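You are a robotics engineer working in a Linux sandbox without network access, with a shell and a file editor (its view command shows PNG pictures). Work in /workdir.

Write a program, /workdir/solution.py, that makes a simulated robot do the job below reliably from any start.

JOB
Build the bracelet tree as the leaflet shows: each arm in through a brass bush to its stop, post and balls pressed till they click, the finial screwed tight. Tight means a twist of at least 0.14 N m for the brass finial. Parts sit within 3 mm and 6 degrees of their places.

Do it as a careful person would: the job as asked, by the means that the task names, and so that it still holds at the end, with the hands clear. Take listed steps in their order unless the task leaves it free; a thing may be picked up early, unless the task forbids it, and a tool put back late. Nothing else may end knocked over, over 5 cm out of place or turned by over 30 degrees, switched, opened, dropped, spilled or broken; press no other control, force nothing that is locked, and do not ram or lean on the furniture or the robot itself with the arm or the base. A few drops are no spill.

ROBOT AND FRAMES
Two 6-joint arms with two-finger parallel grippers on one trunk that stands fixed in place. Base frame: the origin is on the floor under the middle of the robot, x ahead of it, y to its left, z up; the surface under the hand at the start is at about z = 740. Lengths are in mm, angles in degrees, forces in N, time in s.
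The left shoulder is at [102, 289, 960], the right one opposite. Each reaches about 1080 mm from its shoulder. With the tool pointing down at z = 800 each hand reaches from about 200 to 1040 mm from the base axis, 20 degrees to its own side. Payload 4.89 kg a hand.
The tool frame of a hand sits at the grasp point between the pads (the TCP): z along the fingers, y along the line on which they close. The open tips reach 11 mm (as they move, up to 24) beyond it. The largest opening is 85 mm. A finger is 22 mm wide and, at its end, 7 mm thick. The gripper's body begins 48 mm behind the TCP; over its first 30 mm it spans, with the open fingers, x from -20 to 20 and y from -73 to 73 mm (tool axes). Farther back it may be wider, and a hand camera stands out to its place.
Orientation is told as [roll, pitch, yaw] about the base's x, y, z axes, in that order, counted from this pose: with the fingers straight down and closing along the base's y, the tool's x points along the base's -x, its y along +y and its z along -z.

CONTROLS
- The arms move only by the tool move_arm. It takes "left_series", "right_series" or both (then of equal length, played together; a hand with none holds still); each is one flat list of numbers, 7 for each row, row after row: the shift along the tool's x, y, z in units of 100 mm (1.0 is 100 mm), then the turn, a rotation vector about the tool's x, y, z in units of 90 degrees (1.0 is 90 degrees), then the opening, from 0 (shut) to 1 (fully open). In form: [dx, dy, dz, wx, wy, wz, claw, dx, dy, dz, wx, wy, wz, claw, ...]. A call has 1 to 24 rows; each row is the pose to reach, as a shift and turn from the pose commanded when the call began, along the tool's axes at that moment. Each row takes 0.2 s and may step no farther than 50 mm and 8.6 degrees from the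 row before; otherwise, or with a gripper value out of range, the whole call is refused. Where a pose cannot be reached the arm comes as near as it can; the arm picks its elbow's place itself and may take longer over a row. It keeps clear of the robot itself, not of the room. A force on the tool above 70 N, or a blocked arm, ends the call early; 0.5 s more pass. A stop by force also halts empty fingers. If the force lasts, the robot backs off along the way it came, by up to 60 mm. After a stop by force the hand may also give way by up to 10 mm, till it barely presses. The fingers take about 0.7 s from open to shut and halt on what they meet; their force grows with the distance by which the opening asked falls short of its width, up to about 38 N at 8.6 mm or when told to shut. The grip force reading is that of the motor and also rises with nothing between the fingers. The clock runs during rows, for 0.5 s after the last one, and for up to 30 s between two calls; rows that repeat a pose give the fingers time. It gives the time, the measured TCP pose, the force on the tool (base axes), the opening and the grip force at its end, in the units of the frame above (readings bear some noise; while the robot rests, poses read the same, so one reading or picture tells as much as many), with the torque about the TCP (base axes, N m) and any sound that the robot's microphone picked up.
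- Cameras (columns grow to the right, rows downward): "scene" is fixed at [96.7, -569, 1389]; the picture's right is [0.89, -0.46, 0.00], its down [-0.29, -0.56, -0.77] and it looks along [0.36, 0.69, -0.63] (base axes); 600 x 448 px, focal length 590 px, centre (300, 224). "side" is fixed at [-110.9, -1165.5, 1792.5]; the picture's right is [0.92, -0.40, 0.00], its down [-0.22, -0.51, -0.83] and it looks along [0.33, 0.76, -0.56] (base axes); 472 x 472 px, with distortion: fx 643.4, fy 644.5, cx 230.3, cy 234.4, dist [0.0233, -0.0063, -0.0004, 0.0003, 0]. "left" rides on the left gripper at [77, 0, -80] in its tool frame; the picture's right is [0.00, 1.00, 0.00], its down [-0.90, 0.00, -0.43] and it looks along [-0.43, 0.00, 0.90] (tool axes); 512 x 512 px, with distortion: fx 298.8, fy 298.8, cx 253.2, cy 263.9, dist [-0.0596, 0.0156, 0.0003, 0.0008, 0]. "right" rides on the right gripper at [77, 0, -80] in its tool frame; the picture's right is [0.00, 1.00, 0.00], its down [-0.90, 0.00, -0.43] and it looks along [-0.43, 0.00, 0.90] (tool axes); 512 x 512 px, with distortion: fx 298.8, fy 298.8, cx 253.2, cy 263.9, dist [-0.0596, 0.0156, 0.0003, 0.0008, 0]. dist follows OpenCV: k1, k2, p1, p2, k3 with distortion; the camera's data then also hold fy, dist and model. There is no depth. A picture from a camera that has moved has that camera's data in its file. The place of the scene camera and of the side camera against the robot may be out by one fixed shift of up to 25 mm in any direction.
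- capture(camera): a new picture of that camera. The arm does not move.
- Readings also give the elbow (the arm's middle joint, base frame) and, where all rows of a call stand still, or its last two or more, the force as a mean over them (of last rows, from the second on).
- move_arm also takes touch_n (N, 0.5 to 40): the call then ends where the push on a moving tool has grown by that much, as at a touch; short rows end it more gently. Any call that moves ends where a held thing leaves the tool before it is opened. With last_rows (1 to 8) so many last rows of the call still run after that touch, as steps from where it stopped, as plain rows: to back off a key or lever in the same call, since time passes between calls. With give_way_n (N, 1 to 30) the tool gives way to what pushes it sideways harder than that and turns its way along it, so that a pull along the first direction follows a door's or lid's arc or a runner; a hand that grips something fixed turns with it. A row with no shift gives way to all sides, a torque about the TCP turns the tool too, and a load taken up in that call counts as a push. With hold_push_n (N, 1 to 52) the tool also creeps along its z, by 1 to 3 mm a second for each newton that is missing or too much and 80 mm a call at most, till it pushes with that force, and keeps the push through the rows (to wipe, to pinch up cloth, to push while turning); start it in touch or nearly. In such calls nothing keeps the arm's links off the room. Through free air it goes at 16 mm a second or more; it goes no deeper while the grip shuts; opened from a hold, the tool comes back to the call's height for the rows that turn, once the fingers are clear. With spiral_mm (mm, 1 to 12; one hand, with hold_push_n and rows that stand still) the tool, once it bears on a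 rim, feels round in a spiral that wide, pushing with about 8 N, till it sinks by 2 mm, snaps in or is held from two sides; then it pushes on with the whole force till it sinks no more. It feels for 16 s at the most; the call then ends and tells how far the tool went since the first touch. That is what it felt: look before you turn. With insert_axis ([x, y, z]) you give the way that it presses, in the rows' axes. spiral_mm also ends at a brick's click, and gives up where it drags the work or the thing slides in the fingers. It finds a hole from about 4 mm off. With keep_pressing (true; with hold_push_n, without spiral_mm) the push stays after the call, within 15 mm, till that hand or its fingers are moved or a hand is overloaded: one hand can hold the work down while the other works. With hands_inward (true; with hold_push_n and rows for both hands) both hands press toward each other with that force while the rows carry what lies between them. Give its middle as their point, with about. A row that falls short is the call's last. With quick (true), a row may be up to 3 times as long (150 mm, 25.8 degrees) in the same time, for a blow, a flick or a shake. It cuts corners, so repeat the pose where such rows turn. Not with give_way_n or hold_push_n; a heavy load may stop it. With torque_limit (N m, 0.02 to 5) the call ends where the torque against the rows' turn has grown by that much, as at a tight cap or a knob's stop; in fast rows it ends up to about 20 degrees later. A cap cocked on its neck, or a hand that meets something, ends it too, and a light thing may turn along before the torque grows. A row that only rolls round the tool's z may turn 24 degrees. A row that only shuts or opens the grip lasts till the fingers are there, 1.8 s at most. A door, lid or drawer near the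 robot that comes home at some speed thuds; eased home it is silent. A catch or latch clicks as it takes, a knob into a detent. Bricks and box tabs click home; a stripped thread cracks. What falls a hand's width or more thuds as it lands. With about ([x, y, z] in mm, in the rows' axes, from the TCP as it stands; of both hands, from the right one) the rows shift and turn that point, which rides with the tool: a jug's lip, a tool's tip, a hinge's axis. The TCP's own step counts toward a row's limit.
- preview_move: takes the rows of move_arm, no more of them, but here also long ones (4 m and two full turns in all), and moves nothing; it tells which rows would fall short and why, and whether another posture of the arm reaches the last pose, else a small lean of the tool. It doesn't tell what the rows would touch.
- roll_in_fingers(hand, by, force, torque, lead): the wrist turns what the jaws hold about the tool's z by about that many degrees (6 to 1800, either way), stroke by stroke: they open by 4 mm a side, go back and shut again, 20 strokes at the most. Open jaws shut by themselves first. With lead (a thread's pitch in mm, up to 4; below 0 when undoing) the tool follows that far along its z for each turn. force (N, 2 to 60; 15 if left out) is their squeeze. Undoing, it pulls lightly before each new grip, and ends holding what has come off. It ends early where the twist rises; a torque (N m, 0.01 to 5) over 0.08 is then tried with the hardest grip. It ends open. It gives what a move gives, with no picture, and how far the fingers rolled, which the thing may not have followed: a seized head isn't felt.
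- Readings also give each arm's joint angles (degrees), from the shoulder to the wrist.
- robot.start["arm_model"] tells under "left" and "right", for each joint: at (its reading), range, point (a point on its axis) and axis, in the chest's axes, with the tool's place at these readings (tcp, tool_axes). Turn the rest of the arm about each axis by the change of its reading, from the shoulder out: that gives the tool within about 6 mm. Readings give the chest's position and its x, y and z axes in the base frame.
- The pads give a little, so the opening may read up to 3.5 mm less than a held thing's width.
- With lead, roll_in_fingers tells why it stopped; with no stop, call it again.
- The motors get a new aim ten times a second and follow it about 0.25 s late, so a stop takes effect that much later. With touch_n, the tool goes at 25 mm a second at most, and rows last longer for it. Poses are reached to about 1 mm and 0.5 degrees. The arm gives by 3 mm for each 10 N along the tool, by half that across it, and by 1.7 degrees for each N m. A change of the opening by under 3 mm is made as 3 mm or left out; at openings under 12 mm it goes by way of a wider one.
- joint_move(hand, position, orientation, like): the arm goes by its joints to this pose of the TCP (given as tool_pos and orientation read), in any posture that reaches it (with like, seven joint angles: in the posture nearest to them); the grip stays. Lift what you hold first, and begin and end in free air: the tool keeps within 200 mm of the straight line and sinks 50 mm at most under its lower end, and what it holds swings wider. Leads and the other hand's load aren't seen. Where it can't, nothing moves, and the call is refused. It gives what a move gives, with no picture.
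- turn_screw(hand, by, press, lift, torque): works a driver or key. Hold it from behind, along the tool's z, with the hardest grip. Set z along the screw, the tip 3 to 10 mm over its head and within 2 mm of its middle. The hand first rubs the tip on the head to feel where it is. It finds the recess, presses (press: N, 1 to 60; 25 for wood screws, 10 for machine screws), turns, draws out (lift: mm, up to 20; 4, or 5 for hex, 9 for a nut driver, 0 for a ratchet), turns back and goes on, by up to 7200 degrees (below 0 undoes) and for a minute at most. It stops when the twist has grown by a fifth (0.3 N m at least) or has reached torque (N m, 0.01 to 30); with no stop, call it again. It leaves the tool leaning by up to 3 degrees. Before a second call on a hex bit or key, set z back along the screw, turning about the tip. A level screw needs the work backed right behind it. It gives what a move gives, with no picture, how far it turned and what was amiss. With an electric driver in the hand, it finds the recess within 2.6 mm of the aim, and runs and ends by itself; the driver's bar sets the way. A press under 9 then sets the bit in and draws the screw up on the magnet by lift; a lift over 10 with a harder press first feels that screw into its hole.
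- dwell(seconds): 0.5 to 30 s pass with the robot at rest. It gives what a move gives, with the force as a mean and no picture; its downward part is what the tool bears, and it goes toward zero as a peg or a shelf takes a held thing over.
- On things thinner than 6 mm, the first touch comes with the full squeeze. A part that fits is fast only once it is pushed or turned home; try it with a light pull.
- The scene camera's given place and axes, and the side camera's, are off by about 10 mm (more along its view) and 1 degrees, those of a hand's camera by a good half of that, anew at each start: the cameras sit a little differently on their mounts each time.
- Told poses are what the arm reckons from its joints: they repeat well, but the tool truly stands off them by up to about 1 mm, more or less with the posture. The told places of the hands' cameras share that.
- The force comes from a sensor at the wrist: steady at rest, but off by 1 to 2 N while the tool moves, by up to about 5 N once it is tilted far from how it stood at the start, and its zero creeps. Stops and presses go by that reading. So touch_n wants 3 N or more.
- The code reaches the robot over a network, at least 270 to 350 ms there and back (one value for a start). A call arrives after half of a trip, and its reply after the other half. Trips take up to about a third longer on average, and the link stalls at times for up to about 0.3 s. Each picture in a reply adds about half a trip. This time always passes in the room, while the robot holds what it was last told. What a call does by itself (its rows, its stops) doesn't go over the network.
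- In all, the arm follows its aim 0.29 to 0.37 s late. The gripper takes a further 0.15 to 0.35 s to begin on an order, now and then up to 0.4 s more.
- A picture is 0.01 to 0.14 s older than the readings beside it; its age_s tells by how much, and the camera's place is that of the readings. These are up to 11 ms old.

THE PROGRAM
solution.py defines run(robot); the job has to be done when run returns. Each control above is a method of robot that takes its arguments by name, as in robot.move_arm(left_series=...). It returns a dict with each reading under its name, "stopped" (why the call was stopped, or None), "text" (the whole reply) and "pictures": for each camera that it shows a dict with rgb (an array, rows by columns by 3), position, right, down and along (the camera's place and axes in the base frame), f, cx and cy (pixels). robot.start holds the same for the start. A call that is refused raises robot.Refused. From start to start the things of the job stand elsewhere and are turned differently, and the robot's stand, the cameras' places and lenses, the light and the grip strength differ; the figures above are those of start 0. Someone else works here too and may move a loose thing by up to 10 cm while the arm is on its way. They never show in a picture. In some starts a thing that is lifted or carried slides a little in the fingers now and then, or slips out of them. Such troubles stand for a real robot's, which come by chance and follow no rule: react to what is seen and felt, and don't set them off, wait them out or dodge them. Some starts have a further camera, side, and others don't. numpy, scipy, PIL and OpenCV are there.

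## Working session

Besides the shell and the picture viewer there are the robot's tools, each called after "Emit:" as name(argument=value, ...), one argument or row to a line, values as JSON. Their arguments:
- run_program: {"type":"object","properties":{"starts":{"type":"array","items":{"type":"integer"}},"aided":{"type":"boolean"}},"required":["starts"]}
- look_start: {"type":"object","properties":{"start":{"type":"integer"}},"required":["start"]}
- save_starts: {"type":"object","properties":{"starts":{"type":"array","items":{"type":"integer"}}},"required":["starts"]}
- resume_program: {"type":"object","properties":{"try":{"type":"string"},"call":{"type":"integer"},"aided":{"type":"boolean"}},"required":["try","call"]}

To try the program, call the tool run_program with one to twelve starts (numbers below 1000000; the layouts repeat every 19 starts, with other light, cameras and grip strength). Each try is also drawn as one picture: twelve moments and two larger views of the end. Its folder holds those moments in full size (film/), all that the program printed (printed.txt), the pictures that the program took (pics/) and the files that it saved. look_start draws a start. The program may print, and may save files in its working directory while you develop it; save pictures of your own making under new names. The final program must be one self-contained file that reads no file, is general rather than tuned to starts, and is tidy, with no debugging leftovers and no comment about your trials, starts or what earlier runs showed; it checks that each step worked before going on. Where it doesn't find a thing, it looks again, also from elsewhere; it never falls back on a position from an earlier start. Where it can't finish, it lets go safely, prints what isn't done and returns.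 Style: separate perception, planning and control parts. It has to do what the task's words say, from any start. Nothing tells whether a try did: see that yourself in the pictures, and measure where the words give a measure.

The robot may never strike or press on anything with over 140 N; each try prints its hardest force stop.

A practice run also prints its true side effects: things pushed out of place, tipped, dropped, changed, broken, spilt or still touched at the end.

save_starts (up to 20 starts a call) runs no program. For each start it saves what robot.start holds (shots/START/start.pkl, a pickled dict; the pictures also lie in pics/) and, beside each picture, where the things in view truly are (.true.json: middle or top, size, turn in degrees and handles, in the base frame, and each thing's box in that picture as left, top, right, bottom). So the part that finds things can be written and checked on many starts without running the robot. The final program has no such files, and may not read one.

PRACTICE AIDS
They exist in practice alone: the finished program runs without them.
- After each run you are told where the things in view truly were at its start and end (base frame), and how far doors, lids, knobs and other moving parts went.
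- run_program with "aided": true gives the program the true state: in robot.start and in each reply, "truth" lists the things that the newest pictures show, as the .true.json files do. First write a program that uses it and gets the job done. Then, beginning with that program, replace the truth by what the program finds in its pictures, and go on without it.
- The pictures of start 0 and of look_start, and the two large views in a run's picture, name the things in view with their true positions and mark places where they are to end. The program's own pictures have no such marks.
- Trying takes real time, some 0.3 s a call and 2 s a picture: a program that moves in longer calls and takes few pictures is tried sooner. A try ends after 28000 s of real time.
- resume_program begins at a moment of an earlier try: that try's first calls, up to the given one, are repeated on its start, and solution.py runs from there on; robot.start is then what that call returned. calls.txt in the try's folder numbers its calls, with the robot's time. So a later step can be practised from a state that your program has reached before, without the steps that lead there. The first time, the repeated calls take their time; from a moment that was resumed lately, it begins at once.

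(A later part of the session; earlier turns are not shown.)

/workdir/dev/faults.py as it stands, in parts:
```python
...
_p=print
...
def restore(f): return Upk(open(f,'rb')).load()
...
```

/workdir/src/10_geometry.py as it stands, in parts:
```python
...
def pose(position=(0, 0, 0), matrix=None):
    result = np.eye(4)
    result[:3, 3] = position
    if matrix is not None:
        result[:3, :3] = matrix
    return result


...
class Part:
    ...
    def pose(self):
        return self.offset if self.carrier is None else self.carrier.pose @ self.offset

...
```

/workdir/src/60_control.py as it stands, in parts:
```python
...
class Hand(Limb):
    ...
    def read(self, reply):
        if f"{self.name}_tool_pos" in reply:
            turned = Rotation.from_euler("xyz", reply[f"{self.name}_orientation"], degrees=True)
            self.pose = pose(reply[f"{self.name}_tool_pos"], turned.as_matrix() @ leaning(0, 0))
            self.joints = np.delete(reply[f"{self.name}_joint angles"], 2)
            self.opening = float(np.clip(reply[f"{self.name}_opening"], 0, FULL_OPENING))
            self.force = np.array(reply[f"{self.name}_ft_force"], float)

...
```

```bash
cd /workdir; L=runs/028_start25/log.txt; grep -n "FAULT\|setback\|STEP\|FAILED" $L | cut -c1-120 | head -40; awk -F'[][ ]' '$2>=812 && $2<=822' $L | cut -c1-200; tail -22 $L | cut -c1-200
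```

```text
1:[0 0s] STEP 0 room surveyed
22:[50 63s] STEP 1 parts found
40:[96 151s] STEP 2 post pressed into the foot
41:[96 151s] FAULT foot
42:[96 151s] FAULT post
78:[152 279s] setback: the foot isn't seen where it stood
123:[214 392s] STEP 3 collar on the post
124:[214 392s] FAULT collar
184:[295 547s] STEP 4 arm 1 in its bush
199:[311 581s] FAULT arm
259:[389 738s] STEP 5 arm 2 in its bush
316:[460 875s] STEP 6 arm 3 in its bush
368:[523 993s] STEP 7 arm 4 in its bush
442:[615 1178s] STEP 8 arm 5 in its bush
498:[683 1303s] STEP 9 ball on arm 4
499:[683 1303s] FAULT ball
577:[789 1481s] STEP 10 ball on arm 5
604:[819 1538s] setback: the ball slipped out of the right hand
713:[999 1840s] STEP 11 ball on arm 1
796:[1090 2002s] STEP 12 ball on arm 2
852:[1154 2109s] STEP 13 ball on arm 3
853:[1154 2109s] setback: the ball can't be grasped where it lies
854:[1154 2109s] setback: the ball can't be grasped where it lies
855:[1154 2109s] setback: the ball can't be grasped where it lies
856:[1154 2109s] setback: the ball can't be grasped where it lies
857:[1154 2109s] setback: the ball can't be grasped where it lies
858:[1154 2109s] setback: the ball can't be grasped where it lies
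859:[1154 2109s] setback: the ball can't be grasped where it lies
860:[1154 2109s] FAILED at 13 ball on arm 3
[812 1526s]     mv {'left_series': 2} [532.5 164.2 966.2] F[ 1.4  0.6 -3.7] o22.4 q[  -7.    8.  118.  113.   42. -108.]   
[813 1528s]     mv {'left_series': 2} [531.7 164.  967.3] F[ 4.3  3.4 -3.2] o22.1 q[  -8.    8.  119.  114.   42. -108.]   
[814 1529s]     mv {'left_series': 2} [530.7 163.3 967.2] F[ 4.7  3.2 -3.1] o22.1 q[  -8.    8.  119.  113.   41. -108.]   
[815 1530s]     mv {'left_series': 2} [529.8 163.8 968.2] F[ 5.4  1.  -3.3] o22.1 q[  -8.    8.  119.  113.   41. -108.]   
[816 1532s]     mv {'left_series': 2} [530.1 163.8 968. ] F[ 5.2  2.3 -0.8] o22.1 q[  -8.    8.  119.  113.   41. -108.]   
[817 1533s]     mv {'left_series': 3} [530.1 163.8 967.9] F[ 5.2  2.4 -0.7] o22.1 q[  -8.    8.  119.  113.   41. -108.]   
[819 1538s]     mv {'right_series': 21} [512.1 -75.9 946.6] F[-1.   0.   0.2] o0.0 q[  7.  10. 121. 136.  50. -69.] stopped in row 19 (right hand): the held thing left the tool thud 
[819 1538s] setback: the ball slipped out of the right hand
[820 1540s]     mv {'left_series': 2} [531.4 165.1 966.8] F[ 0.9 -0.4 -0.7] o22.1 q[  -8.    8.  119.  114.   42. -108.]   
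[821 1542s]     mv {'left_series': 3} [532.5 165.6 966.7] F[ 4.3  0.7 -1.1] o37.5 q[  -8.    8.  119.  114.   41. -107.]   
[822 1544s]     mv {'left_series': 5} [ 535.6  209.7 1001.5] F[ 3.4  0.7 -1.6] o37.5 q[ -13.    4.  115.  102.   43. -115.]   
[1145 2094s]     mv {'right_series': 3} [513.8 -24.3 930.2] F[-0.2  0.2  0.8] o41.7 q[ 12.  16. 123. 156.  48. -66.]   
[1146 2096s]     mv {'right_series': 5} [508.7 -69.2 930. ] F[-0.4 -0.3  0.8] o41.7 q[  6.  12. 126. 151.  46. -73.]   
[1147 2097s]     mv {'left_series': 3} [532.9 161.7 928.8] F[ 3.5  1.  -2.1] o22.7 q[  -7.   13.  120.  118.   42. -110.]   
[1148 2099s]     mv {'left_series': 3} [532.4 160.4 928.8] F[ 3.8  1.8 -2.4] o22.7 q[  -7.   13.  120.  118.   42. -109.]   
[1149 2101s]     mv {'left_series': 3} [533.  159.7 928.7] F[ 3.2  1.5 -1.7] o22.7 q[  -7.   13.  120.  118.   42. -109.]   
[1150 2102s]     mv {'left_series': 3} [532.3 159.5 928.8] F[ 3.9  2.7 -2.1] o22.7 q[  -7.   13.  120.  118.   42. -109.]   
[1151 2104s]     mv {'left_series': 3} [532.3 159.  929. ] F[ 3.7  5.  -2.4] o22.7 q[  -7.   13.  120.  118.   42. -109.]   
[1152 2105s]     mv {'left_series': 2} [532.3 159.4 929. ] F[ 4.2  3.5 -2.4] o22.7 q[  -7.   13.  120.  118.   42. -109.]   
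[1153 2107s]     mv {'left_series': 3} [531.4 158.9 929.3] F[ 3.7  0.8 -1.6] o44.0 q[  -7.   12.  120.  118.   42. -109.]   
[1154 2109s]     mv {'left_series': 5} [536.8 206.4 962.9] F[ 3.6  1.1 -2.6] o44.0 q[ -12.    9.  117.  105.   43. -117.]   
[1154 2109s] STEP 13 ball on arm 3
[1154 2109s] setback: the ball can't be grasped where it lies
[1154 2109s] setback: the ball can't be grasped where it lies
[1154 2109s] setback: the ball can't be grasped where it lies
[1154 2109s] setback: the ball can't be grasped where it lies
[1154 2109s] setback: the ball can't be grasped where it lies
[1154 2109s] setback: the ball can't be grasped where it lies
[1154 2109s] setback: the ball can't be grasped where it lies
[1154 2109s] FAILED at 13 ball on arm 3
[1156 2118s]     mv {'left_series': 19} [ 330.2  560.4 1168.8] F[ 1.3  0.5 -1.4] o44.0 q[-54. -30. 108.  78.  90. -54.]   
[1158 2125s]     mv {'right_series': 24} [ 324.2 -576.3 1157.1] F[0.6 0.3 0.1] o41.7 q[-54. -27. 108.  78.  93. -51.]   
[1160 2127s]     mv {'right_series': 2} [ 331.3 -559.5 1171.7] F[0.3 1.  0.3] o41.7 q[-53. -29. 107.  78.  90. -53.]   
```

View /workdir/runs/028_start25/film.png

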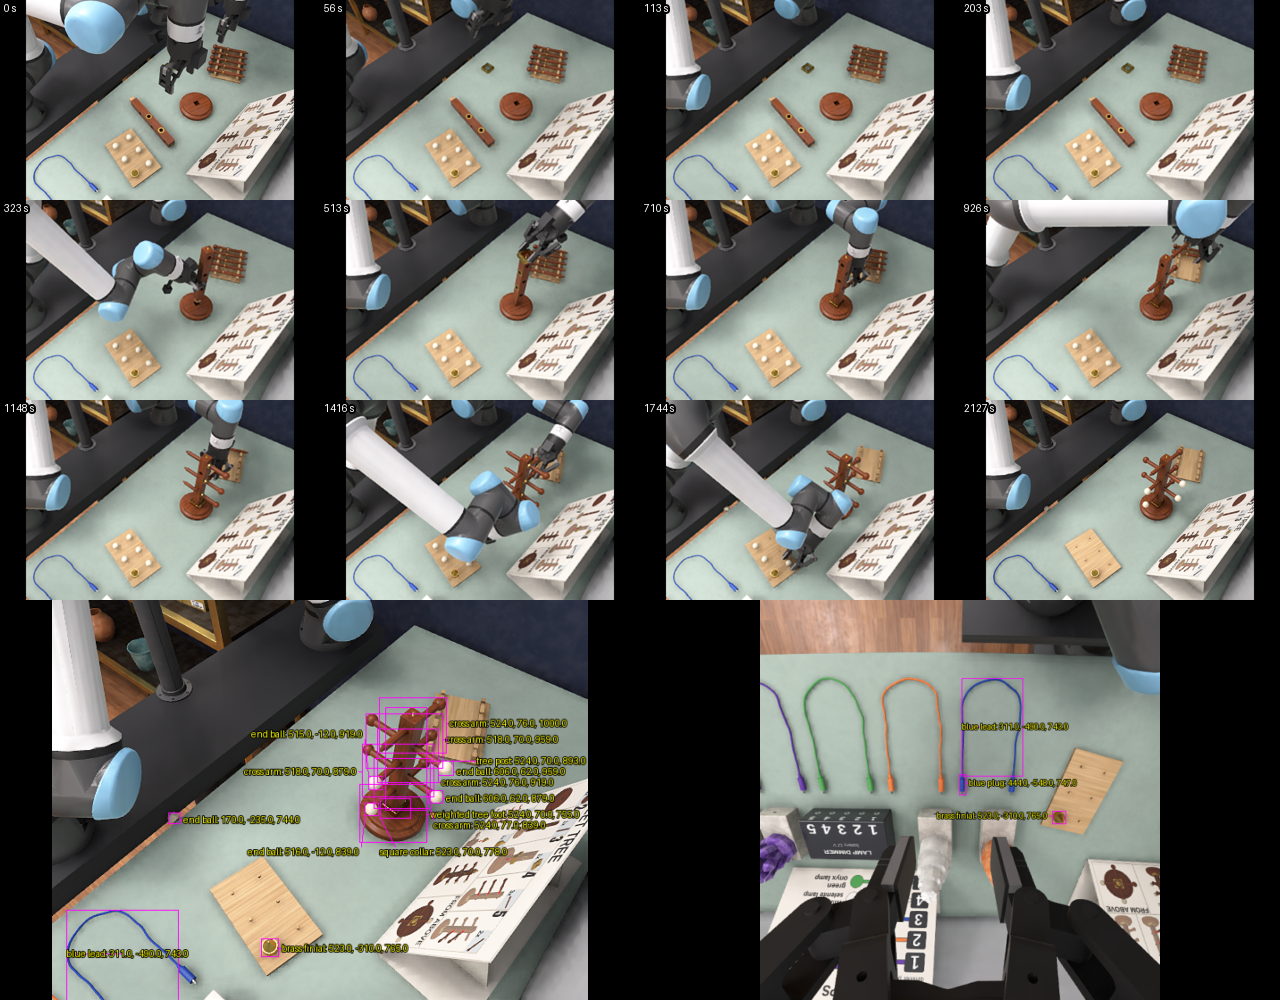

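```bash
cd /workdir; for L in runs/02[4-8]*/log.txt; do n=$(grep -c "slipped out" $L); [ $n -gt 0 ] && { echo "== $L"; grep -B3 "slipped out" $L | grep -v "^--" | grep -v FIT | cut -c1-175; }; done | head -90
```

```text
== runs/026_start19/log.txt
[172 301s]     mv {'left_series': 5} [389.3 160.1 779.8] F[ 0.4 -0.2 -2.4] o46.0 q[ 33.  33. 107. 101. 114. 154.]   
[173 303s]     mv {'left_series': 5} [387.8 160.7 839.3] F[ 1.   0.  -3.1] o46.0 q[ 33.  27. 106.  94. 114. 153.]   
[175 305s]     mv {'left_series': 24} [443.3 118.7 936.5] F[-0.1  0.1 -2.1] o4.0 q[ 33.  16. 102.  99. 112. 147.] stopped in row 5 (left hand): the held thing left the tool th
[175 305s] setback: the collar slipped out of the left hand
[646 1207s]     mv {'right_series': 6} [453.3 -14.8 939.9] F[ 0.6  0.2 -0.5] o23.2 q[ 15.  10. 131. 165.  51. -56.]   
[649 1209s]     mv {'right_series': 4} [545.4 -19.2 889.8] F[-0.2  0.8 -0.1] o0.0 q[ 12.  24. 121. 166.  49. -60.] stopped in row 4 (right hand): the held thing left the tool 
[649 1209s] setback: the ball slipped out of the right hand
[1020 1834s]     mv {'right_series': 5} [ 529.7 -161.3  782.3] F[ 0.3  0.2 -0.2] o23.2 q[ 12.  26. 121. 149.  86. -53.]   
[1021 1836s]     mv {'right_series': 5} [ 530.4 -161.2  841.4] F[ 1.1  0.4 -0.1] o23.2 q[ 12.  18. 118. 140.  86. -53.]   
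[1023 1841s]     mv {'right_series': 17} [541.8 -97.1 833.2] F[ 1.1 -0.2  0.9] o0.0 q[ 17.  32.  93. 104.  81. -16.] stopped in row 9 (right hand): the held thing left the too
[1023 1841s] setback: the ball slipped out of the right hand
[1068 1919s]     mv {'right_series': 5} [541.7 -80.  782.9] F[ 1.3 -0.3  0.3] o23.2 q[ 24.  31. 110. 145.  94.  48.]   
[1069 1921s]     mv {'right_series': 5} [541.2 -80.4 841.8] F[0.6 0.1 0.3] o23.2 q[ 24.  25. 108. 137.  94.  48.]   
[1071 1926s]     mv {'right_series': 14} [ 548.9 -101.9  840.1] F[ 1.8 -0.4  0.7] o0.0 q[16. 42. 76. 80. 82. 17.] stopped in row 11 (right hand): the held thing left the tool 
[1071 1926s] setback: the ball slipped out of the right hand
== runs/026_start34/log.txt
[176 293s]     mv {'left_series': 5} [550.5 -17.6 781.5] F[ 1.1 -0.7 -4. ] o46.1 q[ 14.  40. 107. 145.  45. -93.]   
[177 295s]     mv {'left_series': 5} [553.1 -17.3 839.7] F[ 1.6 -0.2 -3.8] o46.1 q[ 14.  34. 106. 137.  45. -93.]   
[179 301s]     mv {'left_series': 17} [467.9 -47.5 934.3] F[ 0.4 -1.1 -1. ] o22.9 q[ 29.  25.  89. 102.  72.  15.] stopped in row 17 (left hand): the held thing left the tool 
[179 301s] setback: the collar slipped out of the left hand
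== runs/028_start22/log.txt
[776 1440s]     mv {'left_series': 3} [469.3 151.2 887.8] F[3.4 0.3 0. ] o22.0 q[  -7.   10.  133.  130.   41. -108.]   
[778 1445s]     mv {'right_series': 19} [454.2 -95.  869.7] F[ 0.2 -1.3  2.2] o23.0 q[  5.  13. 133. 148.  50. -64.]   
[780 1447s]     mv {'right_series': 4} [450.5 -79.5 889.9] F[ 0.4 -1.4  2. ] o0.0 q[  5.  12. 137. 158.  46. -76.] stopped in row 4 (right hand): the held thing left the tool 
[780 1447s] setback: the ball slipped out of the right hand
== runs/028_start25/log.txt
[816 1532s]     mv {'left_series': 2} [530.1 163.8 968. ] F[ 5.2  2.3 -0.8] o22.1 q[  -8.    8.  119.  113.   41. -108.]   
[817 1533s]     mv {'left_series': 3} [530.1 163.8 967.9] F[ 5.2  2.4 -0.7] o22.1 q[  -8.    8.  119.  113.   41. -108.]   
[819 1538s]     mv {'right_series': 21} [512.1 -75.9 946.6] F[-1.   0.   0.2] o0.0 q[  7.  10. 121. 136.  50. -69.] stopped in row 19 (right hand): the held thing left the too
[819 1538s] setback: the ball slipped out of the right hand
```

```bash
cd /workdir; cat dev/drop.py | head -60; grep -l "left the tool" runs/*/log.txt runs/*/printed.txt 2>/dev/null | tr '\n' ' '
```

```text
import pickle, time, sys, os, traceback
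from PIL import Image, ImageDraw
np.set_printoptions(precision=2,suppress=True,linewidth=200)
G=globals(); ST=dict(n=0,t=0,truth=[],fit=0)
LOG=open('log.txt','w')
_p=print
def log(*a): _p(f"[{ST['n']} {ST['t']:.0f}s]",*a,file=LOG,flush=True)
class Pk(pickle.Pickler):
    def persistent_id(s,o):
        if isinstance(o,Shape): return ('g',o.name.upper())
        if isinstance(o,type) and G.get(o.__name__) is o and o.__module__==Solids.__module__: return ('g',o.__name__)
        if o is ST.get('robot'): return ('robot',)
class Upk(pickle.Unpickler):
    def persistent_load(s,p): return ST.get('robot') if p[0]=='robot' else G[p[1]]
def save(o,f):
    with open(f,'wb') as h: Pk(h).dump(o)
def restore(f): return Upk(open(f,'rb')).load()
_call=Link.call
def call(self,control,**a):
    r=_call(self,control,**a); ST['n']+=1; ST['t']=r.get('time',ST['t'])
    if control=='capture':
        T=r.get('truth') or []
        ST['truth']=T['things'] if isinstance(T,dict) else T
    elif control=='preview_move':
        if 'short' in r['text']: log('PREVIEW',r['text'])
    else:
        who=[h for h in self.hands if h.name+'_series' in a or a.get('hand')==h.name]
        log('   ',control if control!='move_arm' else 'mv',{k:(len(v)//7 if 'series' in k else v) for k,v in a.items()},*[f"{h.position} F{h.force} o{h.opening:.1f} q{h.joints.round()}" for h in who],(r.get('stopped') or '').replace('; the commanded pose is now the measured one',''),r.get('heard') or '',r['text'][-300:] if control=='roll_in_fingers' and 0 else '')
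    return r
Link.call=call
BBOX={'foot':(0,0,-15),'post':(0,0,123),'collar':(0,0,8),'arm':(0,0,-5.8),'ball':(0,0,-1),'finial':(0,0,17)}
def terr(shape,at):
    c=place(at,BBOX[shape.name]); T=[t for t in ST['truth'] if t['name'].split()[-1]==shape.name or t['name'].split()[0]==shape.name]
    if not T: return ''
    t=min(T,key=lambda t:norm(c-t['centre'])); return f"err {c-t['centre']} yaw {t.get('yaw')} tilt {t.get('tilt')}"
def overlay(view,s,p,others,size=420):
    e=Edges(s,p,view,others); px=e.pixels
    lo,hi=(np.maximum(px.min(0)-25,0).astype(int),np.minimum(px.max(0)+25,view.camera.size).astype(int)) if len(px) else (np.array([0,0]),view.camera.size)
    k=min(6,size/max(hi-lo))
    im=Image.fromarray(view.rgb[lo[1]:hi[1],lo[0]:hi[0]]).resize(tuple(((hi-lo)*k).astype(int)),Image.BICUBIC); d=ImageDraw.Draw(im)
    if len(px):
        o,w=_pick(*e.search(view,2),np.zeros(len(px)),1.2)
        for q,ww in zip((px+.5-lo)*k,w): d.ellipse([q[0]-1,q[1]-1,q[0]+1,q[1]+1],fill=(0,255,255) if ww>.3 else (255,0,255))
    return im.rotate(180)
_measure=measure
def measure(subjects,views,slack=0.01):
    F=_measure(subjects,views,slack); ST['fit']+=1
    name=f"fit_{ST['n']:04d}_{ST['fit']:03d}_{'_'.join(s.shape.name for s in subjects)}"
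    for s,f in zip(subjects,F):
        d=inverse(s.pose@s.hinge)@f.pose@s.hinge
        log('FIT',name[4:12],s.shape.name,f"s{f.support:.2f} n{f.count} moved {(f.pose@s.hinge)[:3,3]-(s.pose@s.hinge)[:3,3]} turn {rotation_vector(d[:3,:3])}",terr(s.shape,f.pose))
    save((subjects,views,F,slack),name+'.pkl')
    return F
_attempt=Assembly.attempt
def run(robot):
    ST['robot']=robot; t0=time.time(); done=0
    if os.path.exists('/workdir/resume.txt'):
        assembly,done,n=restore(open('/workdir/resume.txt').read().strip()); ST['n']=n
        for h in assembly.hands: h.read(robot.start)
    else: assembly=Assembly(robot)
runs/026_start19/log.txt runs/026_start34/log.txt runs/028_start22/log.txt runs/028_start25/log.txt 
```

```bash
cd /workdir; for x in "026_start19 649 1023" "026_start19 1023 1071" "026_start19 1071 1200" "028_start22 780 1000" "028_start25 819 1000"; do set -- $x; echo "== $x"; awk -F'[][ ]' -v a=$2 -v b=$3 '$2>=a && $2<=b' runs/$1/log.txt | grep "FIT.* ball\|setback\|STEP" | head -5 | cut -c1-150;  done
cat > /tmp/t.py <<'EOF'
exec(open('/workdir/dev/lib.py').read())
for run,a in (('026_start19',649),('026_start19',1023),('026_start19',1071),('028_start22',780),('028_start25',819)):
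    for f in sorted(glob.glob(f'runs/{run}/fit_*_ball.pkl')):
        n=int(f.split('fit_')[1][:4])
        if n>a:
            S,V,F,slack=restore(f)
            if len(V)>2: _p(run,a,n,F[0].pose[:3,3]); break
EOF
python3 /tmp/t.py
```

```text
== 026_start19 649 1023
[649 1209s] setback: the ball slipped out of the right hand
[693 1278s] FIT 0693_022 ball s0.91 n222 moved [0.48 0.23 0.15] turn [ 0.  0. -0.] err [0.33 0.37 2.5 ] yaw 122.0 tilt 152
[701 1293s] FIT 0701_023 ball s1.00 n37 moved [ 0.82  0.18 -0.25] turn [ 0. -0.  0.] err [ 0.2  -0.49 -0.82] yaw -99.0 tilt 0
[745 1369s] FIT 0745_026 ball s1.00 n24 moved [-0.28 -1.38  0.43] turn [ 0. -0. -0.] err [ 0.57 -0.04 -0.34] yaw -11.0 tilt 90
[771 1412s] STEP 10 ball on arm 5
== 026_start19 1023 1071
[1023 1841s] setback: the ball slipped out of the right hand
[1053 1892s] FIT 1053_041 ball s0.93 n222 moved [ 0.37  0.27 -0.3 ] turn [0. 0. 0.] err [0.82 0.26 2.44] yaw 75.0 tilt 152
[1059 1903s] FIT 1059_042 ball s1.00 n37 moved [ 0.22 -0.4  -0.49] turn [0. 0. 0.] err [0.59 0.07 0.09] yaw 75.0 tilt 152
[1071 1926s] setback: the ball slipped out of the right hand
== 026_start19 1071 1200
[1071 1926s] setback: the ball slipped out of the right hand
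[1105 1983s] FIT 1105_043 ball s0.90 n214 moved [ 1.19  0.06 -1.39] turn [0. 0. 0.] err [-0.55  1.15  1.92] yaw 33.0 tilt 120
[1111 1996s] FIT 1111_044 ball s1.00 n37 moved [-0.39 -0.27 -0.3 ] turn [-0.  0. -0.] err [-0.45  0.33 -0.04] yaw 33.0 tilt 120
[1161 2080s] FIT 1161_045 ball s0.92 n222 moved [-0.13  0.47  0.07] turn [0. 0. 0.] err [0.72 0.14 2.22] yaw 36.0 tilt 152
[1167 2092s] FIT 1167_046 ball s1.00 n37 moved [ 0.74 -0.25 -0.92] turn [ 0.  0. -0.] err [ 1.06 -0.02 -0.61] yaw 36.0 tilt 152
== 028_start22 780 1000
[780 1447s] setback: the ball slipped out of the right hand
[817 1507s] FIT 0817_030 ball s0.94 n222 moved [ 0.43 -0.47  0.01] turn [0. 0. 0.] err [-1.04 -0.28  2.18] yaw 91.0 tilt 152
[823 1518s] FIT 0823_031 ball s1.00 n37 moved [-0.   -0.01  0.01] turn [ 0. -0.  0.] err [-0.11  0.13 -0.92] yaw -81.0 tilt 0
[856 1571s] FIT 0856_034 ball s1.00 n23 moved [ 0.23 -0.85 -0.01] turn [ 0. -0. -0.] err [0.57 0.59 0.46] yaw -5.0 tilt 90
[880 1604s] FIT 0880_035 ball s1.00 n74 moved [ 0.27  1.48 -0.07] turn [0. 0. 0.] err [-0.27  0.31 -0.24] yaw -5.0 tilt 89
== 028_start25 819 1000
[819 1538s] setback: the ball slipped out of the right hand
[930 1725s] FIT 0930_029 ball s0.00 n0 moved [0. 0. 0.] turn [0. 0. 0.] err [ 247.47 -449.53   -4.15] yaw -104.0 tilt 0
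[936 1736s] FIT 0936_030 ball s1.00 n37 moved [ 0.3  -0.07  0.11] turn [ 0.  0. -0.] err [ 0.01  0.28 -0.61] yaw -104.0 tilt 0
[968 1790s] FIT 0968_033 ball s1.00 n24 moved [ 1.14 -0.32  0.1 ] turn [-0. -0.  0.] err [0.21 0.39 1.32] yaw 2.0 tilt 90
[999 1840s] STEP 11 ball on arm 1
026_start19 649 693 [ 530.33 -160.63  751.5 ]
026_start19 1023 1053 [542.82 -80.74 751.44]
026_start19 1071 1105 [538.45 -18.85 750.92]
028_start22 780 817 [ 463.96 -197.28  751.18]
```

```bash
cd /workdir; show(){ awk -F'[][ ]' -v a=$2 -v b=$3 '$2>=a && $2<=b' runs/$1/log.txt | sed "s/ q\[[^]]*\]//g; s/    mv {'\(.\)[a-z]*_series': /\1/; s/FIT [0-9_]*/FIT/" | cut -c1-${4:-150}; }; declare -f show > dev/sh.sh; show 028_start22 975 1030; echo; show 028_start23 650 672
```

```text
[975 1768s] r3} [449.5 -77.9 969.3] F[ 0.  -1.7  2.5] o22.7   
[977 1770s] r4} [358.8 -69.1 969.8] F[-0.2 -1.8  2.3] o22.7   
[980 1774s] r7} [ 539.9  -86.  1019.3] F[-0.2 -1.7  1.8] o22.7   
[981 1774s] FIT arm s0.88 n77 moved [1.73 1.79 0.64] turn [ 0.07 -0.23  0.  ] err [-0.09 -0.69 -0.  ] yaw 175.0 tilt 90
[983 1776s] r4} [451.4 -66.7 968.7] F[-0.1 -1.4  2.4] o22.7   
[984 1776s] FIT ball s1.00 n24 moved [-0.01 -1.04 -0.15] turn [-0. -0.  0.] err [-0.14  0.47  0.42] yaw -5.0 tilt 90
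[985 1778s] r3} [452.8 -46.8 969.4] F[-0.2 -2.4  2. ] o22.7   
[986 1779s] r2} [452.7 -46.8 969.5] F[ 0.1 -2.   2.1] o22.7   
[987 1781s] r2} [454.  -47.2 969.4] F[-0.1 -1.6  2.4] o22.7   
[988 1782s] r2} [454.  -47.1 969.5] F[ 0.2 -1.7  2.2] o22.7   
[989 1783s] r2} [452.6 -47.1 969.6] F[ 0.1 -1.6  2.3] o22.7   
[990 1785s] r2} [453.  -48.3 970.6] F[-0.2 -1.5  2.4] o22.7   
[991 1786s] r3} [452.9 -48.3 970.5] F[-0.2 -1.7  2.4] o22.7   
[992 1788s] r3} [453.  -45.9 970.4] F[ 0.1 -1.9  2.1] o22.7   
[993 1789s] r3} [454.  -44.9 970.5] F[-0.7 -1.3  2. ] o22.7   
[994 1791s] r3} [452.9 -42.8 970.5] F[ 0.2 -1.8  2.1] o22.7   
[995 1792s] r3} [453.6 -41.6 970.2] F[-0.3 -2.7  1.8] o22.7   
[996 1794s] r3} [453.6 -40.7 970. ] F[-0.3 -4.2  1.9] o22.7   
[996 1794s] setback: the ball met the pin off its hole
[997 1796s] r9, 'touch_n': 5} [449.9 -78.3 968.7] F[ 0.3 -1.5  1.9] o22.7   
[998 1798s] l2} [469.9 153.5 967.8] F[ 2.3 -0.3  0.4] o22.0   
[999 1800s] l3} [469.9 153.5 967.8] F[ 2.1 -0.4  0.5] o37.4   
[1000 1802s] l5} [ 474.2  197.8 1002.2] F[ 1.8 -0.2  0.7] o37.4   
[1001 1804s] l3} [ 474.2  197.6 1002.2] F[ 1.6 -0.6  0.1] o0.0   
[1003 1807s] l8} [473.4 194.6 959.3] F[1.6 0.5 0.6] o0.0   
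[1004 1809s] l8, 'touch_n': 4} [471.8 173.6 959.2] F[1.6 0.3 0.9] o0.0   
[1005 1811s] l3} [471.8 173.6 959.2] F[1.5 0.2 0.8] o0.0   
[1006 1812s] l3} [471.7 172.6 959.1] F[0.9 0.  0.6] o0.0   
[1007 1814s] l3} [471.7 171.5 959. ] F[1.4 0.  1.2] o0.0   
[1008 1815s] l3} [471.8 170.6 959. ] F[0.9 0.6 0.5] o0.0   
[1009 1817s] l3} [470.9 170.  960.1] F[1.8 1.  0.4] o0.0   
[1010 1818s] l3} [470.8 169.4 958.9] F[2.2 2.1 0.5] o0.0   
[1011 1820s] l4} [474.1 204.9 959.2] F[1.2 0.1 1. ] o0.0   
[1012 1822s] l3} [474.1 204.8 959.2] F[1.1 0.1 0.9] o44.3   
[1014 1824s] l5} [ 474.8  197.9 1002.2] F[ 1.3 -1.2  1. ] o44.3   
[1015 1824s] FIT post s0.81 n175 moved [ 0.25  0.75 -0.05] turn [-0.01  0.17  0.78] err [-1.29 -0.51 -0.05] yaw 175.0 tilt 0
[1016 1828s] l13, 'touch_n': 6} [469.2 152.6 963.4] F[ 2.  -0.5  1.1] o44.3   
[1017 1830s] l3} [469.3 152.7 963.5] F[ 1.6 -0.4  1.2] o44.3   
[1018 1832s] l3} [469.3 152.7 963.5] F[ 1.9 -0.3  1.7] o22.0   
[1019 1833s] l2} [469.2 153.8 967.2] F[ 1.9 -0.2  0. ] o22.0   
[1020 1835s] l2} [469.2 153.8 967.2] F[2.1 0.3 0. ] o22.0   
[1021 1836s] l2} [469.5 154.7 968. ] F[ 2.9 -0.6 -0.1] o22.0   
[1022 1837s] l2} [469.3 153.7 968. ] F[2.6 0.1 0.3] o22.0   
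[1023 1839s] l3} [469.3 153.7 968. ] F[2.3 0.  0.7] o22.0   
[1025 1841s] r4} [361.2 -69.7 993.9] F[ 0.1 -1.6  1.9] o22.7   
[1028 1844s] r7} [ 541.2  -83.1 1018.8] F[ 0.3 -1.8  2.6] o22.7   
[1029 1844s] FIT arm s0.94 n79 moved [ 1.19  0.44 -0.02] turn [ 0.12 -0.39  0.  ] err [-0.56 -0.28  0.57] yaw 176.0 tilt 90

[650 1196s] r18} [ 532.8 -140.3  889.6] F[-1.2 -0.6 -0.2] o23.0   
[652 1198s] r4} [ 623.2 -145.3  912.9] F[-1.9 -0.6  0.1] o23.0   
[655 1202s] r7} [ 443.3 -135.   939.1] F[-0.6 -0.4  0.8] o23.0   
[656 1202s] FIT arm s0.97 n77 moved [-0.58  0.72 -0.07] turn [ 0.11 -0.49  0.  ] err [-0.72 -0.73  0.68] yaw 176.0 tilt 91
[658 1204s] r5} [ 533.3 -130.8  889.3] F[-1.7 -0.6  0.6] o23.0   
[659 1204s] FIT ball s1.00 n23 moved [ 0.03 -1.2   0.22] turn [-0. -0. -0.] err [ 0.29 -0.37  0.3 ] yaw -3.0 tilt 90
[660 1206s] r3} [ 534.3 -111.5  889.4] F[-0.9 -1.5  0.5] o23.0   
[661 1208s] r2} [ 534.4 -111.5  889.5] F[-0.9 -1.1  0.3] o23.0   
[662 1209s] r2} [ 534.3 -111.5  889.4] F[-1.1 -1.3  0.2] o23.0   
[663 1210s] r2} [ 534.2 -112.4  888.5] F[-1.1 -0.9  0.5] o23.0   
[664 1212s] r2} [ 533.9 -111.3  888.3] F[-1.3 -1.1  0.4] o23.0   
[665 1213s] r2} [ 533.4 -111.4  889.3] F[-1.3 -0.5  0.4] o23.0   
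[666 1214s] r3} [ 533.4 -111.4  889.2] F[-1.2 -0.9  0.4] o23.0   
[667 1216s] r3} [ 533.6 -110.6  889. ] F[-1.2 -0.8  0.6] o23.0   
[668 1218s] r3} [ 533.9 -108.8  889.1] F[-1.  -0.8  0.2] o23.0   
[669 1219s] r3} [ 534.1 -107.7  889. ] F[-1.  -1.1  0.7] o23.0   
[670 1221s] r3} [ 533.6 -106.   889.1] F[-0.7 -3.8  0. ] o23.0   
[670 1221s] setback: the ball met the pin off its hole
[671 1223s] r9, 'touch_n': 5} [ 532.2 -143.1  889.5] F[-0.8 -0.3  0.5] o23.0   
[672 1225s] l2} [547.3  90.4 887.7] F[1.  0.5 2. ] o22.1   
```

```bash
cd /workdir; . dev/sh.sh; grep "FAULT\|STEP\|setback" runs/028_start22/log.txt | cut -c1-90 | tr '\n' ';' | sed 's/STEP //g; s/ in its bush//g'; echo; show 028_start22 372 387 170;  show 028_start22 387 560 | grep FIT; show 028_start22 550 557; show 028_start22 590 617 | grep -v "l[0-9]} .*o14\|r[0-9]*}" ; show 028_start22 1470 1570 | grep "FIT\|roll\|setback\|FAULT"
```

```text
[0 0s] 0 room surveyed;[50 60s] 1 parts found;[98 143s] 2 post pressed into the foot;[146 243s] FAULT post;[183 310s] 3 collar on the post;[224 384s] FAULT collar;[240 421s] 4 arm 1;[299 541s] FAULT arm40;[330 608s] 5 arm 2;[374 693s] FAULT arm17;[386 713s] setback: the arm slipped (injected);[459 850s] 6 arm 3;[524 964s] 7 arm 4;[556 1030s] setback: the fingers met something above the arm;[616 1147s] setback: the arm met the rim of its bush;[668 1241s] 8 arm 5;[751 1392s] 9 ball on arm 4;[780 1447s] setback: the ball slipped out of the right hand;[869 1590s] FAULT ball;[944 1710s] 10 ball on arm 5;[996 1794s] setback: the ball met the pin off its hole;[1060 1891s] 11 ball on arm 1;[1143 2037s] 12 ball on arm 2;[1219 2156s] 13 ball on arm 3;[1405 2467s] 14 arms checked at their stops;[1422 2499s] 15 finial screwed tight;[1462 2581s] FAULT finial;[1507 2817s] setback: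 the post isn't seen where it stood;[1546 2948s] 16 last look;
[372 690s] l3} [471.3 178.8 933.1] F[0.4 1.  0.4] o13.7   
[373 691s] l3} [470.9 176.9 933.1] F[0.  0.5 0. ] o13.7   
[374 693s] l3} [470.9 173.7 933.2] F[-0.1  0.9 -0.1] o13.7   
[374 693s] FAULT arm17
[375 695s] l3} [470.9 173.7 933.2] F[0.8 0.7 0.2] o28.1   
[376 696s]     dwell {'seconds': 1.0}   
[377 698s] l4} [473.4 215.8 933.5] F[0.7 0.2 0.3] o28.1   
[378 701s] l3} [473.4 215.7 933.4] F[0.8 0.3 0.2] o85.0   
[380 705s] l12} [ 485.7  171.1 1005.3] F[ 1.1  0.8 -0.2] o85.0   
[383 710s] l17} [449.6 177.5 992.5] F[1.1 1.3 0.6] o85.0   
[385 713s] l7} [427.1 182.4 993.2] F[ 2.3  1.3 -0.2] o85.0   
[386 713s] FIT arm s0.06 n298 moved [-0.91 -2.97 -2.31] turn [ 0.84 -1.02 -0.01] err [ 4.19 76.51 77.35] yaw 175.0 tilt 87
[386 713s] setback: the arm slipped (injected)
[399 733s] FIT arm s0.86 n192 moved [ 0.85 -0.3  -1.97] turn [-0.3  -0.11 -0.  ] err [ 0.33 -0.04 -0.73] yaw -87.0 tilt 90
[428 796s] FIT post s0.91 n706 moved [ 0.05  0.05 -0.04] turn [ 0.01 -0.04 -0.05] err [-0.37  0.37 -0.05] yaw -94.0 tilt 0
[428 796s] FIT arm s0.90 n318 moved [ 0.85 -0.29  2.02] turn [-0.02  0.23  0.  ] err [-0.92 -0.3   0.37] yaw 177.0 tilt 89
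[463 857s] FIT arm s0.86 n192 moved [ 0.76 -0.3  -2.4 ] turn [-0.27 -0.09 -0.  ] err [-0.16 -0.29 -0.85] yaw -87.0 tilt 90
[494 911s] FIT post s0.92 n484 moved [ 0.05 -0.09 -0.14] turn [-0.01 -0.05  0.17] err [-0.25  0.35 -0.15] yaw -94.0 tilt 0
[494 911s] FIT arm s0.95 n289 moved [0.04 0.1  1.12] turn [-0.07 -0.01 -0.  ] err [-0.46 -0.82  0.13] yaw 176.0 tilt 90
[532 979s] FIT post s0.88 n93 moved [ 0.06  0.01 -0.34] turn [ 0.01 -0.03 -0.26] err [-0.25  0.34 -0.34] yaw -94.0 tilt 0
[554 1026s] FIT arm s0.97 n189 moved [ 0.93 -0.59 -2.26] turn [-0.5  -0.01 -0.  ] err [-0.9  -0.26 -1.04] yaw -135.0 tilt 103
[551 1020s] r5} [ 329.6 -559.6 1168.6] F[ 0.2  0.  -0.5] o52.6   
[553 1026s] l19} [487.6 208.2 860.8] F[0.8 0.2 0.3] o28.8   
[554 1026s] FIT arm s0.97 n189 moved [ 0.93 -0.59 -2.26] turn [-0.5  -0.01 -0.  ] err [-0.9  -0.26 -1.04] yaw -135.0 tilt 103
[555 1028s] l3} [487.8 208.3 828.8] F[0.3 1.  0.3] o28.8   
[556 1030s] l10, 'touch_n': 7} [488.7 208.3 790.1] F[0.5 0.7 2.4] o28.8 stopped in row 10 (left hand): the force on the tool changed by as much as was
[556 1030s] setback: the fingers met something above the arm
[557 1033s] l6} [487.3 208.2 857.4] F[ 0.8  0.9 -0.3] o28.8   
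[604 1129s] FIT post s0.77 n299 moved [-1.02 -0.16 -0.25] turn [0.02 0.02 0.65] err [-0.26 -0.37 -0.25] yaw 175.0 tilt 0
[604 1129s] FIT arm s0.95 n306 moved [-0.18  0.18  1.15] turn [ 0.04 -0.58 -0.  ] err [-0.06 -0.45  0.38] yaw 175.0 tilt 90
[605 1131s] l3} [471.6 194.7 893. ] F[0.4 0.7 0. ] o13.7   
[606 1132s] l2} [471.8 194.8 893. ] F[0.3 1.3 0. ] o13.7   
[607 1134s] l2} [471.7 194.8 893. ] F[ 0.2  1.  -0.2] o13.7   
[608 1135s] l2} [471.9 195.  891.8] F[0.5 0.8 0. ] o13.7   
[609 1136s] l2} [472.  194.9 891.8] F[0.5 0.7 0. ] o13.7   
[610 1138s] l3} [472.  194.9 891.8] F[ 0.5  0.6 -0.1] o13.7   
[611 1139s] l3} [471.8 192.8 892.7] F[0.7 0.6 0.8] o13.7   
[612 1141s] l3} [471.5 189.8 891.6] F[1.  0.4 0.2] o13.7   
[613 1142s] l3} [471.7 187.9 891.6] F[0.3 1.5 0.5] o13.7   
[614 1144s] l3} [471.6 185.5 892.6] F[0.5 1.3 0. ] o13.7   
[615 1145s] l3} [470.7 182.3 891.4] F[ 0.3  0.7 -0.4] o13.7   
[616 1147s] l3} [470.8 180.8 891.7] F[1.  3.7 1. ] o13.7   
[616 1147s] setback: the arm met the rim of its bush
[617 1150s] l9, 'touch_n': 5} [473.2 216.9 893.1] F[0.9 0.4 0.5] o13.7   
[1473 2598s] FIT finial s0.91 n170 moved [ 1.28  0.11 -1.  ] turn [-0.74 -0.63 -0.  ] err [ 1.13  0.11 -0.5 ] yaw -37.0 tilt 0
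[1479 2607s] FIT post s0.80 n50 moved [ 0.49  0.87 -0.05] turn [ 0.   -0.    0.01] err [ 0.4   0.93 -0.05] yaw -96.0 tilt 0
[1488 2636s]     roll_in_fingers {'hand': 'right', 'force': 20, 'by': -360, 'lead': -1.0} [ 461.9   62.  1061.2] F[ 0.5 -1.1  0.2] o27.7 it has come o
[1497 2714s]     roll_in_fingers {'hand': 'right', 'force': 20, 'by': 1080, 'torque': 0.2, 'lead': 1.0} [ 463.6   61.3 1052. ] F[ 0.5 -0.9  0.7] o40.7
[1498 2780s]     roll_in_fingers {'hand': 'right', 'force': 20, 'by': 1080, 'torque': 0.2, 'lead': 1.0} [ 463.4   60.6 1049.5] F[ 0.4 -1.   0.2] o40.7
[1499 2804s]     roll_in_fingers {'hand': 'right', 'force': 20, 'by': 1080, 'torque': 0.2, 'lead': 1.0} [ 463.2   60.3 1049.2] F[ 0.5 -0.8  0.2] o40.7
[1507 2817s] FIT post s0.28 n106 moved [ 5.19 -3.49 -0.01] turn [ 0.03 -0.04  0.58] err [ 3.55 -2.47 -0.01] yaw -66.0 tilt 0
[1507 2817s] FIT finial s0.90 n165 moved [0.62 0.14 1.74] turn [-1.31 -1.94  0.  ] err [-1.11  0.91  1.23] yaw 35.0 tilt 0
[1507 2817s] setback: the post isn't seen where it stood
[1524 2864s] FIT post s0.80 n66 moved [-0.21 -0.37 -0.24] turn [ 0.   -0.02  0.42] err [-1.04  1.21 -0.24] yaw -66.0 tilt 0
[1531 2900s]     roll_in_fingers {'hand': 'left', 'force': 20, 'by': -360, 'lead': -1.0} [ 463.2   61.9 1051.2] F[ 1.5 -0.5  0.2] o41.8   
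[1536 2934s]     roll_in_fingers {'hand': 'left', 'force': 20, 'by': 1080, 'torque': 0.2, 'lead': 1.0} [ 463.    61.8 1050.2] F[ 1.5  0.  -0.2] o41.8 
[1546 2948s] FIT post s0.79 n89 moved [ 0.2   0.09 -0.25] turn [-0.03 -0.01 -2.79] err [-0.76  1.32 -0.25] yaw -69.0 tilt 0
[1546 2948s] FIT finial s0.82 n168 moved [ 0.48 -0.12  1.35] turn [-0.6  -0.51  0.01] err [-0.57  0.99  0.85] yaw 32.0 tilt 0
[1552 2959s] FIT post s0.85 n287 moved [ 0.   -0.47  0.5 ] turn [-0.02 -0.1  -1.22] err [-0.82  0.84  0.5 ] yaw -69.0 tilt 0
[1552 2959s] FIT arm s0.87 n111 moved [-0.1   1.06 -0.41] turn [-0.7  0.1  0. ] err [-1.02  0.73  0.58] yaw -159.0 tilt 90
[1552 2959s] FIT arm s0.89 n127 moved [-0.07  0.67 -0.33] turn [-0.88 -0.08  0.  ] err [-0.97  0.35  0.68] yaw -159.0 tilt 90
[1552 2959s] FIT arm s0.92 n115 moved [-0.02  0.06 -0.01] turn [-0.89 -0.41  0.  ] err [-0.92  0.74  1.03] yaw -159.0 tilt 90
[1566 2986s] FIT post s0.83 n322 moved [0.29 0.07 0.46] turn [-0.03 -0.03  0.59] err [-0.52  0.88  0.46] yaw -69.0 tilt 0
[1566 2986s] FIT arm s0.93 n182 moved [ 0.38 -0.03 -0.42] turn [ 0.45 -0.11  0.  ] err [0.16 0.67 0.59] yaw -69.0 tilt 90
[1566 2986s] FIT arm s0.87 n158 moved [ 0.41 -0.15 -0.44] turn [ 0.4  -0.13 -0.  ] err [0.18 0.56 0.57] yaw -69.0 tilt 90
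```

```bash
cd /workdir; for r in 028_start22 028_start23 026_start19 026_start20 026_start24 026_start34; do echo == $r; grep -A12 "STEP 15" -A200 runs/$r/log.txt | grep "roll_in\|FIT.* post" | sed "s/ q\[[^]]*\]//g; s/'hand': //; s/'force': 20, //; s/FIT [0-9_]*/FIT/; s/moved.*err/err/; s/     roll_in_fingers//; s/, 'torque': 0.2, 'lead': 1.0//" | cut -c1-260 | head -9; done
```

```text
== 028_start22
[1450 2564s] FIT post s0.73 n362 err [-0.17  0.17 -0.19] yaw -96.0 tilt 0
[1479 2607s] FIT post s0.80 n50 err [ 0.4   0.93 -0.05] yaw -96.0 tilt 0
[1488 2636s] {'right', 'by': -360, 'lead': -1.0} [ 461.9   62.  1061.2] F[ 0.5 -1.1  0.2] o27.7 it has come off its thread and is still held  
[1497 2714s] {'right', 'by': 1080} [ 463.6   61.3 1052. ] F[ 0.5 -0.9  0.7] o40.7   
[1498 2780s] {'right', 'by': 1080} [ 463.4   60.6 1049.5] F[ 0.4 -1.   0.2] o40.7   
[1499 2804s] {'right', 'by': 1080} [ 463.2   60.3 1049.2] F[ 0.5 -0.8  0.2] o40.7 the twist at the wrist rose to the torque asked for  
[1507 2817s] FIT post s0.28 n106 err [ 3.55 -2.47 -0.01] yaw -66.0 tilt 0
[1524 2864s] FIT post s0.80 n66 err [-1.04  1.21 -0.24] yaw -66.0 tilt 0
[1531 2900s] {'left', 'by': -360, 'lead': -1.0} [ 463.2   61.9 1051.2] F[ 1.5 -0.5  0.2] o41.8   
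== 028_start23
[1174 2064s] FIT post s0.79 n354 err [-0.13 -0.09  0.15] yaw -97.0 tilt 0
[1187 2124s] {'right', 'by': 540} [ 540.3   -0.5 1055.4] F[ 0.4 -0.6 -0.2] o41.9   
[1197 2138s] FIT post s0.75 n67 err [ 1.25  0.27 -0.03] yaw -98.0 tilt 0
[1201 2144s] FIT post s0.72 n39 err [ 0.85  0.65 -0.08] yaw -98.0 tilt 0
[1210 2192s] {'right', 'by': -360, 'lead': -1.0} [ 539.8   -1.4 1056.7] F[ 0.8 -0.4 -0.2] o41.6   
[1215 2265s] {'right', 'by': 1080} [ 539.9   -1.  1053.7] F[ 0.  -0.9  0.5] o41.9   
[1216 2339s] {'right', 'by': 1080} [ 539.7   -1.1 1051. ] F[ 0.3 -0.6 -0.8] o40.6 the twist at the wrist rose to the torque asked for  
[1226 2353s] FIT post s0.70 n101 err [ 1.01  0.29 -0.32] yaw -101.0 tilt 0
[1238 2377s] FIT post s0.91 n330 err [0.57 0.06 0.47] yaw -101.0 tilt 0
== 026_start19
[1618 2909s] FIT post s0.81 n404 err [-0.56  0.03 -0.05] yaw -114.0 tilt 0
[1628 2990s] {'right', 'by': 1080} [ 567.8  105.2 1054.5] F[ 0.5 -0.7  1. ] o41.2   
[1629 3055s] {'right', 'by': 1080} [ 567.3  105.1 1052.9] F[0.8 0.  0.9] o41.2   
[1630 3090s] {'right', 'by': 1080} [ 567.   104.8 1052.2] F[ 0.4 -0.3  0.8] o41.2 the twist at the wrist rose to the torque asked for  
[1638 3102s] FIT post s0.71 n141 err [ 0.43  0.57 -0.46] yaw -116.0 tilt 0
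[1648 3123s] FIT post s0.91 n370 err [-0.05 -0.08  0.29] yaw -116.0 tilt 0
[1656 3137s] FIT post s0.81 n239 err [0.3  0.31 0.35] yaw -116.0 tilt 0
== 026_start20
[1397 2610s] FIT post s0.87 n405 err [ 0.86 -0.1   0.19] yaw 98.0 tilt 0
[1408 2690s] {'left', 'by': 1080} [ 640.5  399.8 1052.6] F[-0.1 -0.1  0.1] o42.0   
[1409 2754s] {'left', 'by': 1080} [ 640.3  399.4 1050.5] F[-0.2 -0.4  0.2] o41.2   
[1410 2789s] {'left', 'by': 1080} [ 640.4  399.5 1050.4] F[ 0.1  0.3 -0.1] o41.2 the twist at the wrist rose to the torque asked for  
[1418 2803s] FIT post s0.74 n188 err [ 0.49 -0.25  0.11] yaw 94.0 tilt 0
[1432 2830s] FIT post s0.87 n401 err [0.66 0.03 0.48] yaw 94.0 tilt 0
[1444 2857s] FIT post s0.84 n267 err [ 0.8  -0.38  0.74] yaw 94.0 tilt 0
== 026_start24
[1225 2299s] FIT post s0.79 n409 err [ 0.09  0.25 -0.01] yaw -101.0 tilt 0
[1236 2384s] {'right', 'by': 1080} [ 335.4  192.5 1052.6] F[ 0.7  0.5 -0.4] o40.6   
[1237 2450s] {'right', 'by': 1080} [ 335.2  192.1 1051. ] F[-0.3  0.1 -0.1] o40.6   
[1238 2485s] {'right', 'by': 1080} [ 335.2  193.2 1050.5] F[ 0.1  0.2 -0.3] o40.6 the twist at the wrist rose to the torque asked for  
[1246 2498s] FIT post s0.75 n88 err [ 0.83  0.59 -0.26] yaw -105.0 tilt 0
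[1256 2519s] FIT post s0.88 n447 err [ 0.74 -0.53  0.15] yaw -105.0 tilt 0
[1266 2535s] FIT post s0.67 n251 err [1.03 0.14 0.36] yaw -105.0 tilt 0
[1274 2555s] FIT post s0.74 n47 err [ 0.71  1.05 -0.06] yaw -105.0 tilt 0
[1325 2660s] FIT post s0.88 n291 err [-0.15 -0.14  0.53] yaw 177.0 tilt 0
== 026_start34
[1253 2265s] FIT post s0.87 n279 err [ 0.84 -0.12  0.29] yaw -155.0 tilt 0
[1265 2350s] {'left', 'by': 1080} [ 320.7   30.8 1055.9] F[-0.3  0.4  1.3] o41.2   
[1266 2414s] {'left', 'by': 1080} [ 321.    31.4 1054.2] F[-0.6 -0.2  0.8] o41.2   
[1267 2441s] {'left', 'by': 1080} [ 320.8   31.4 1054.1] F[-0.9 -0.2  1.4] o40.9 the twist at the wrist rose to the torque asked for  
[1277 2455s] FIT post s0.70 n104 err [ 0.74 -0.7  -0.07] yaw -157.0 tilt 0
[1285 2467s] FIT post s0.90 n178 err [ 0.74 -0.55  0.62] yaw -157.0 tilt 0
[1291 2478s] FIT post s0.80 n235 err [ 0.85 -0.38  0.54] yaw -157.0 tilt 0
[1299 2496s] FIT post s0.80 n45 err [ 1.35  0.51 -0.05] yaw -157.0 tilt 0
[1350 2591s] FIT post s0.88 n312 err [0.44 0.08 0.48] yaw 176.0 tilt 0
```

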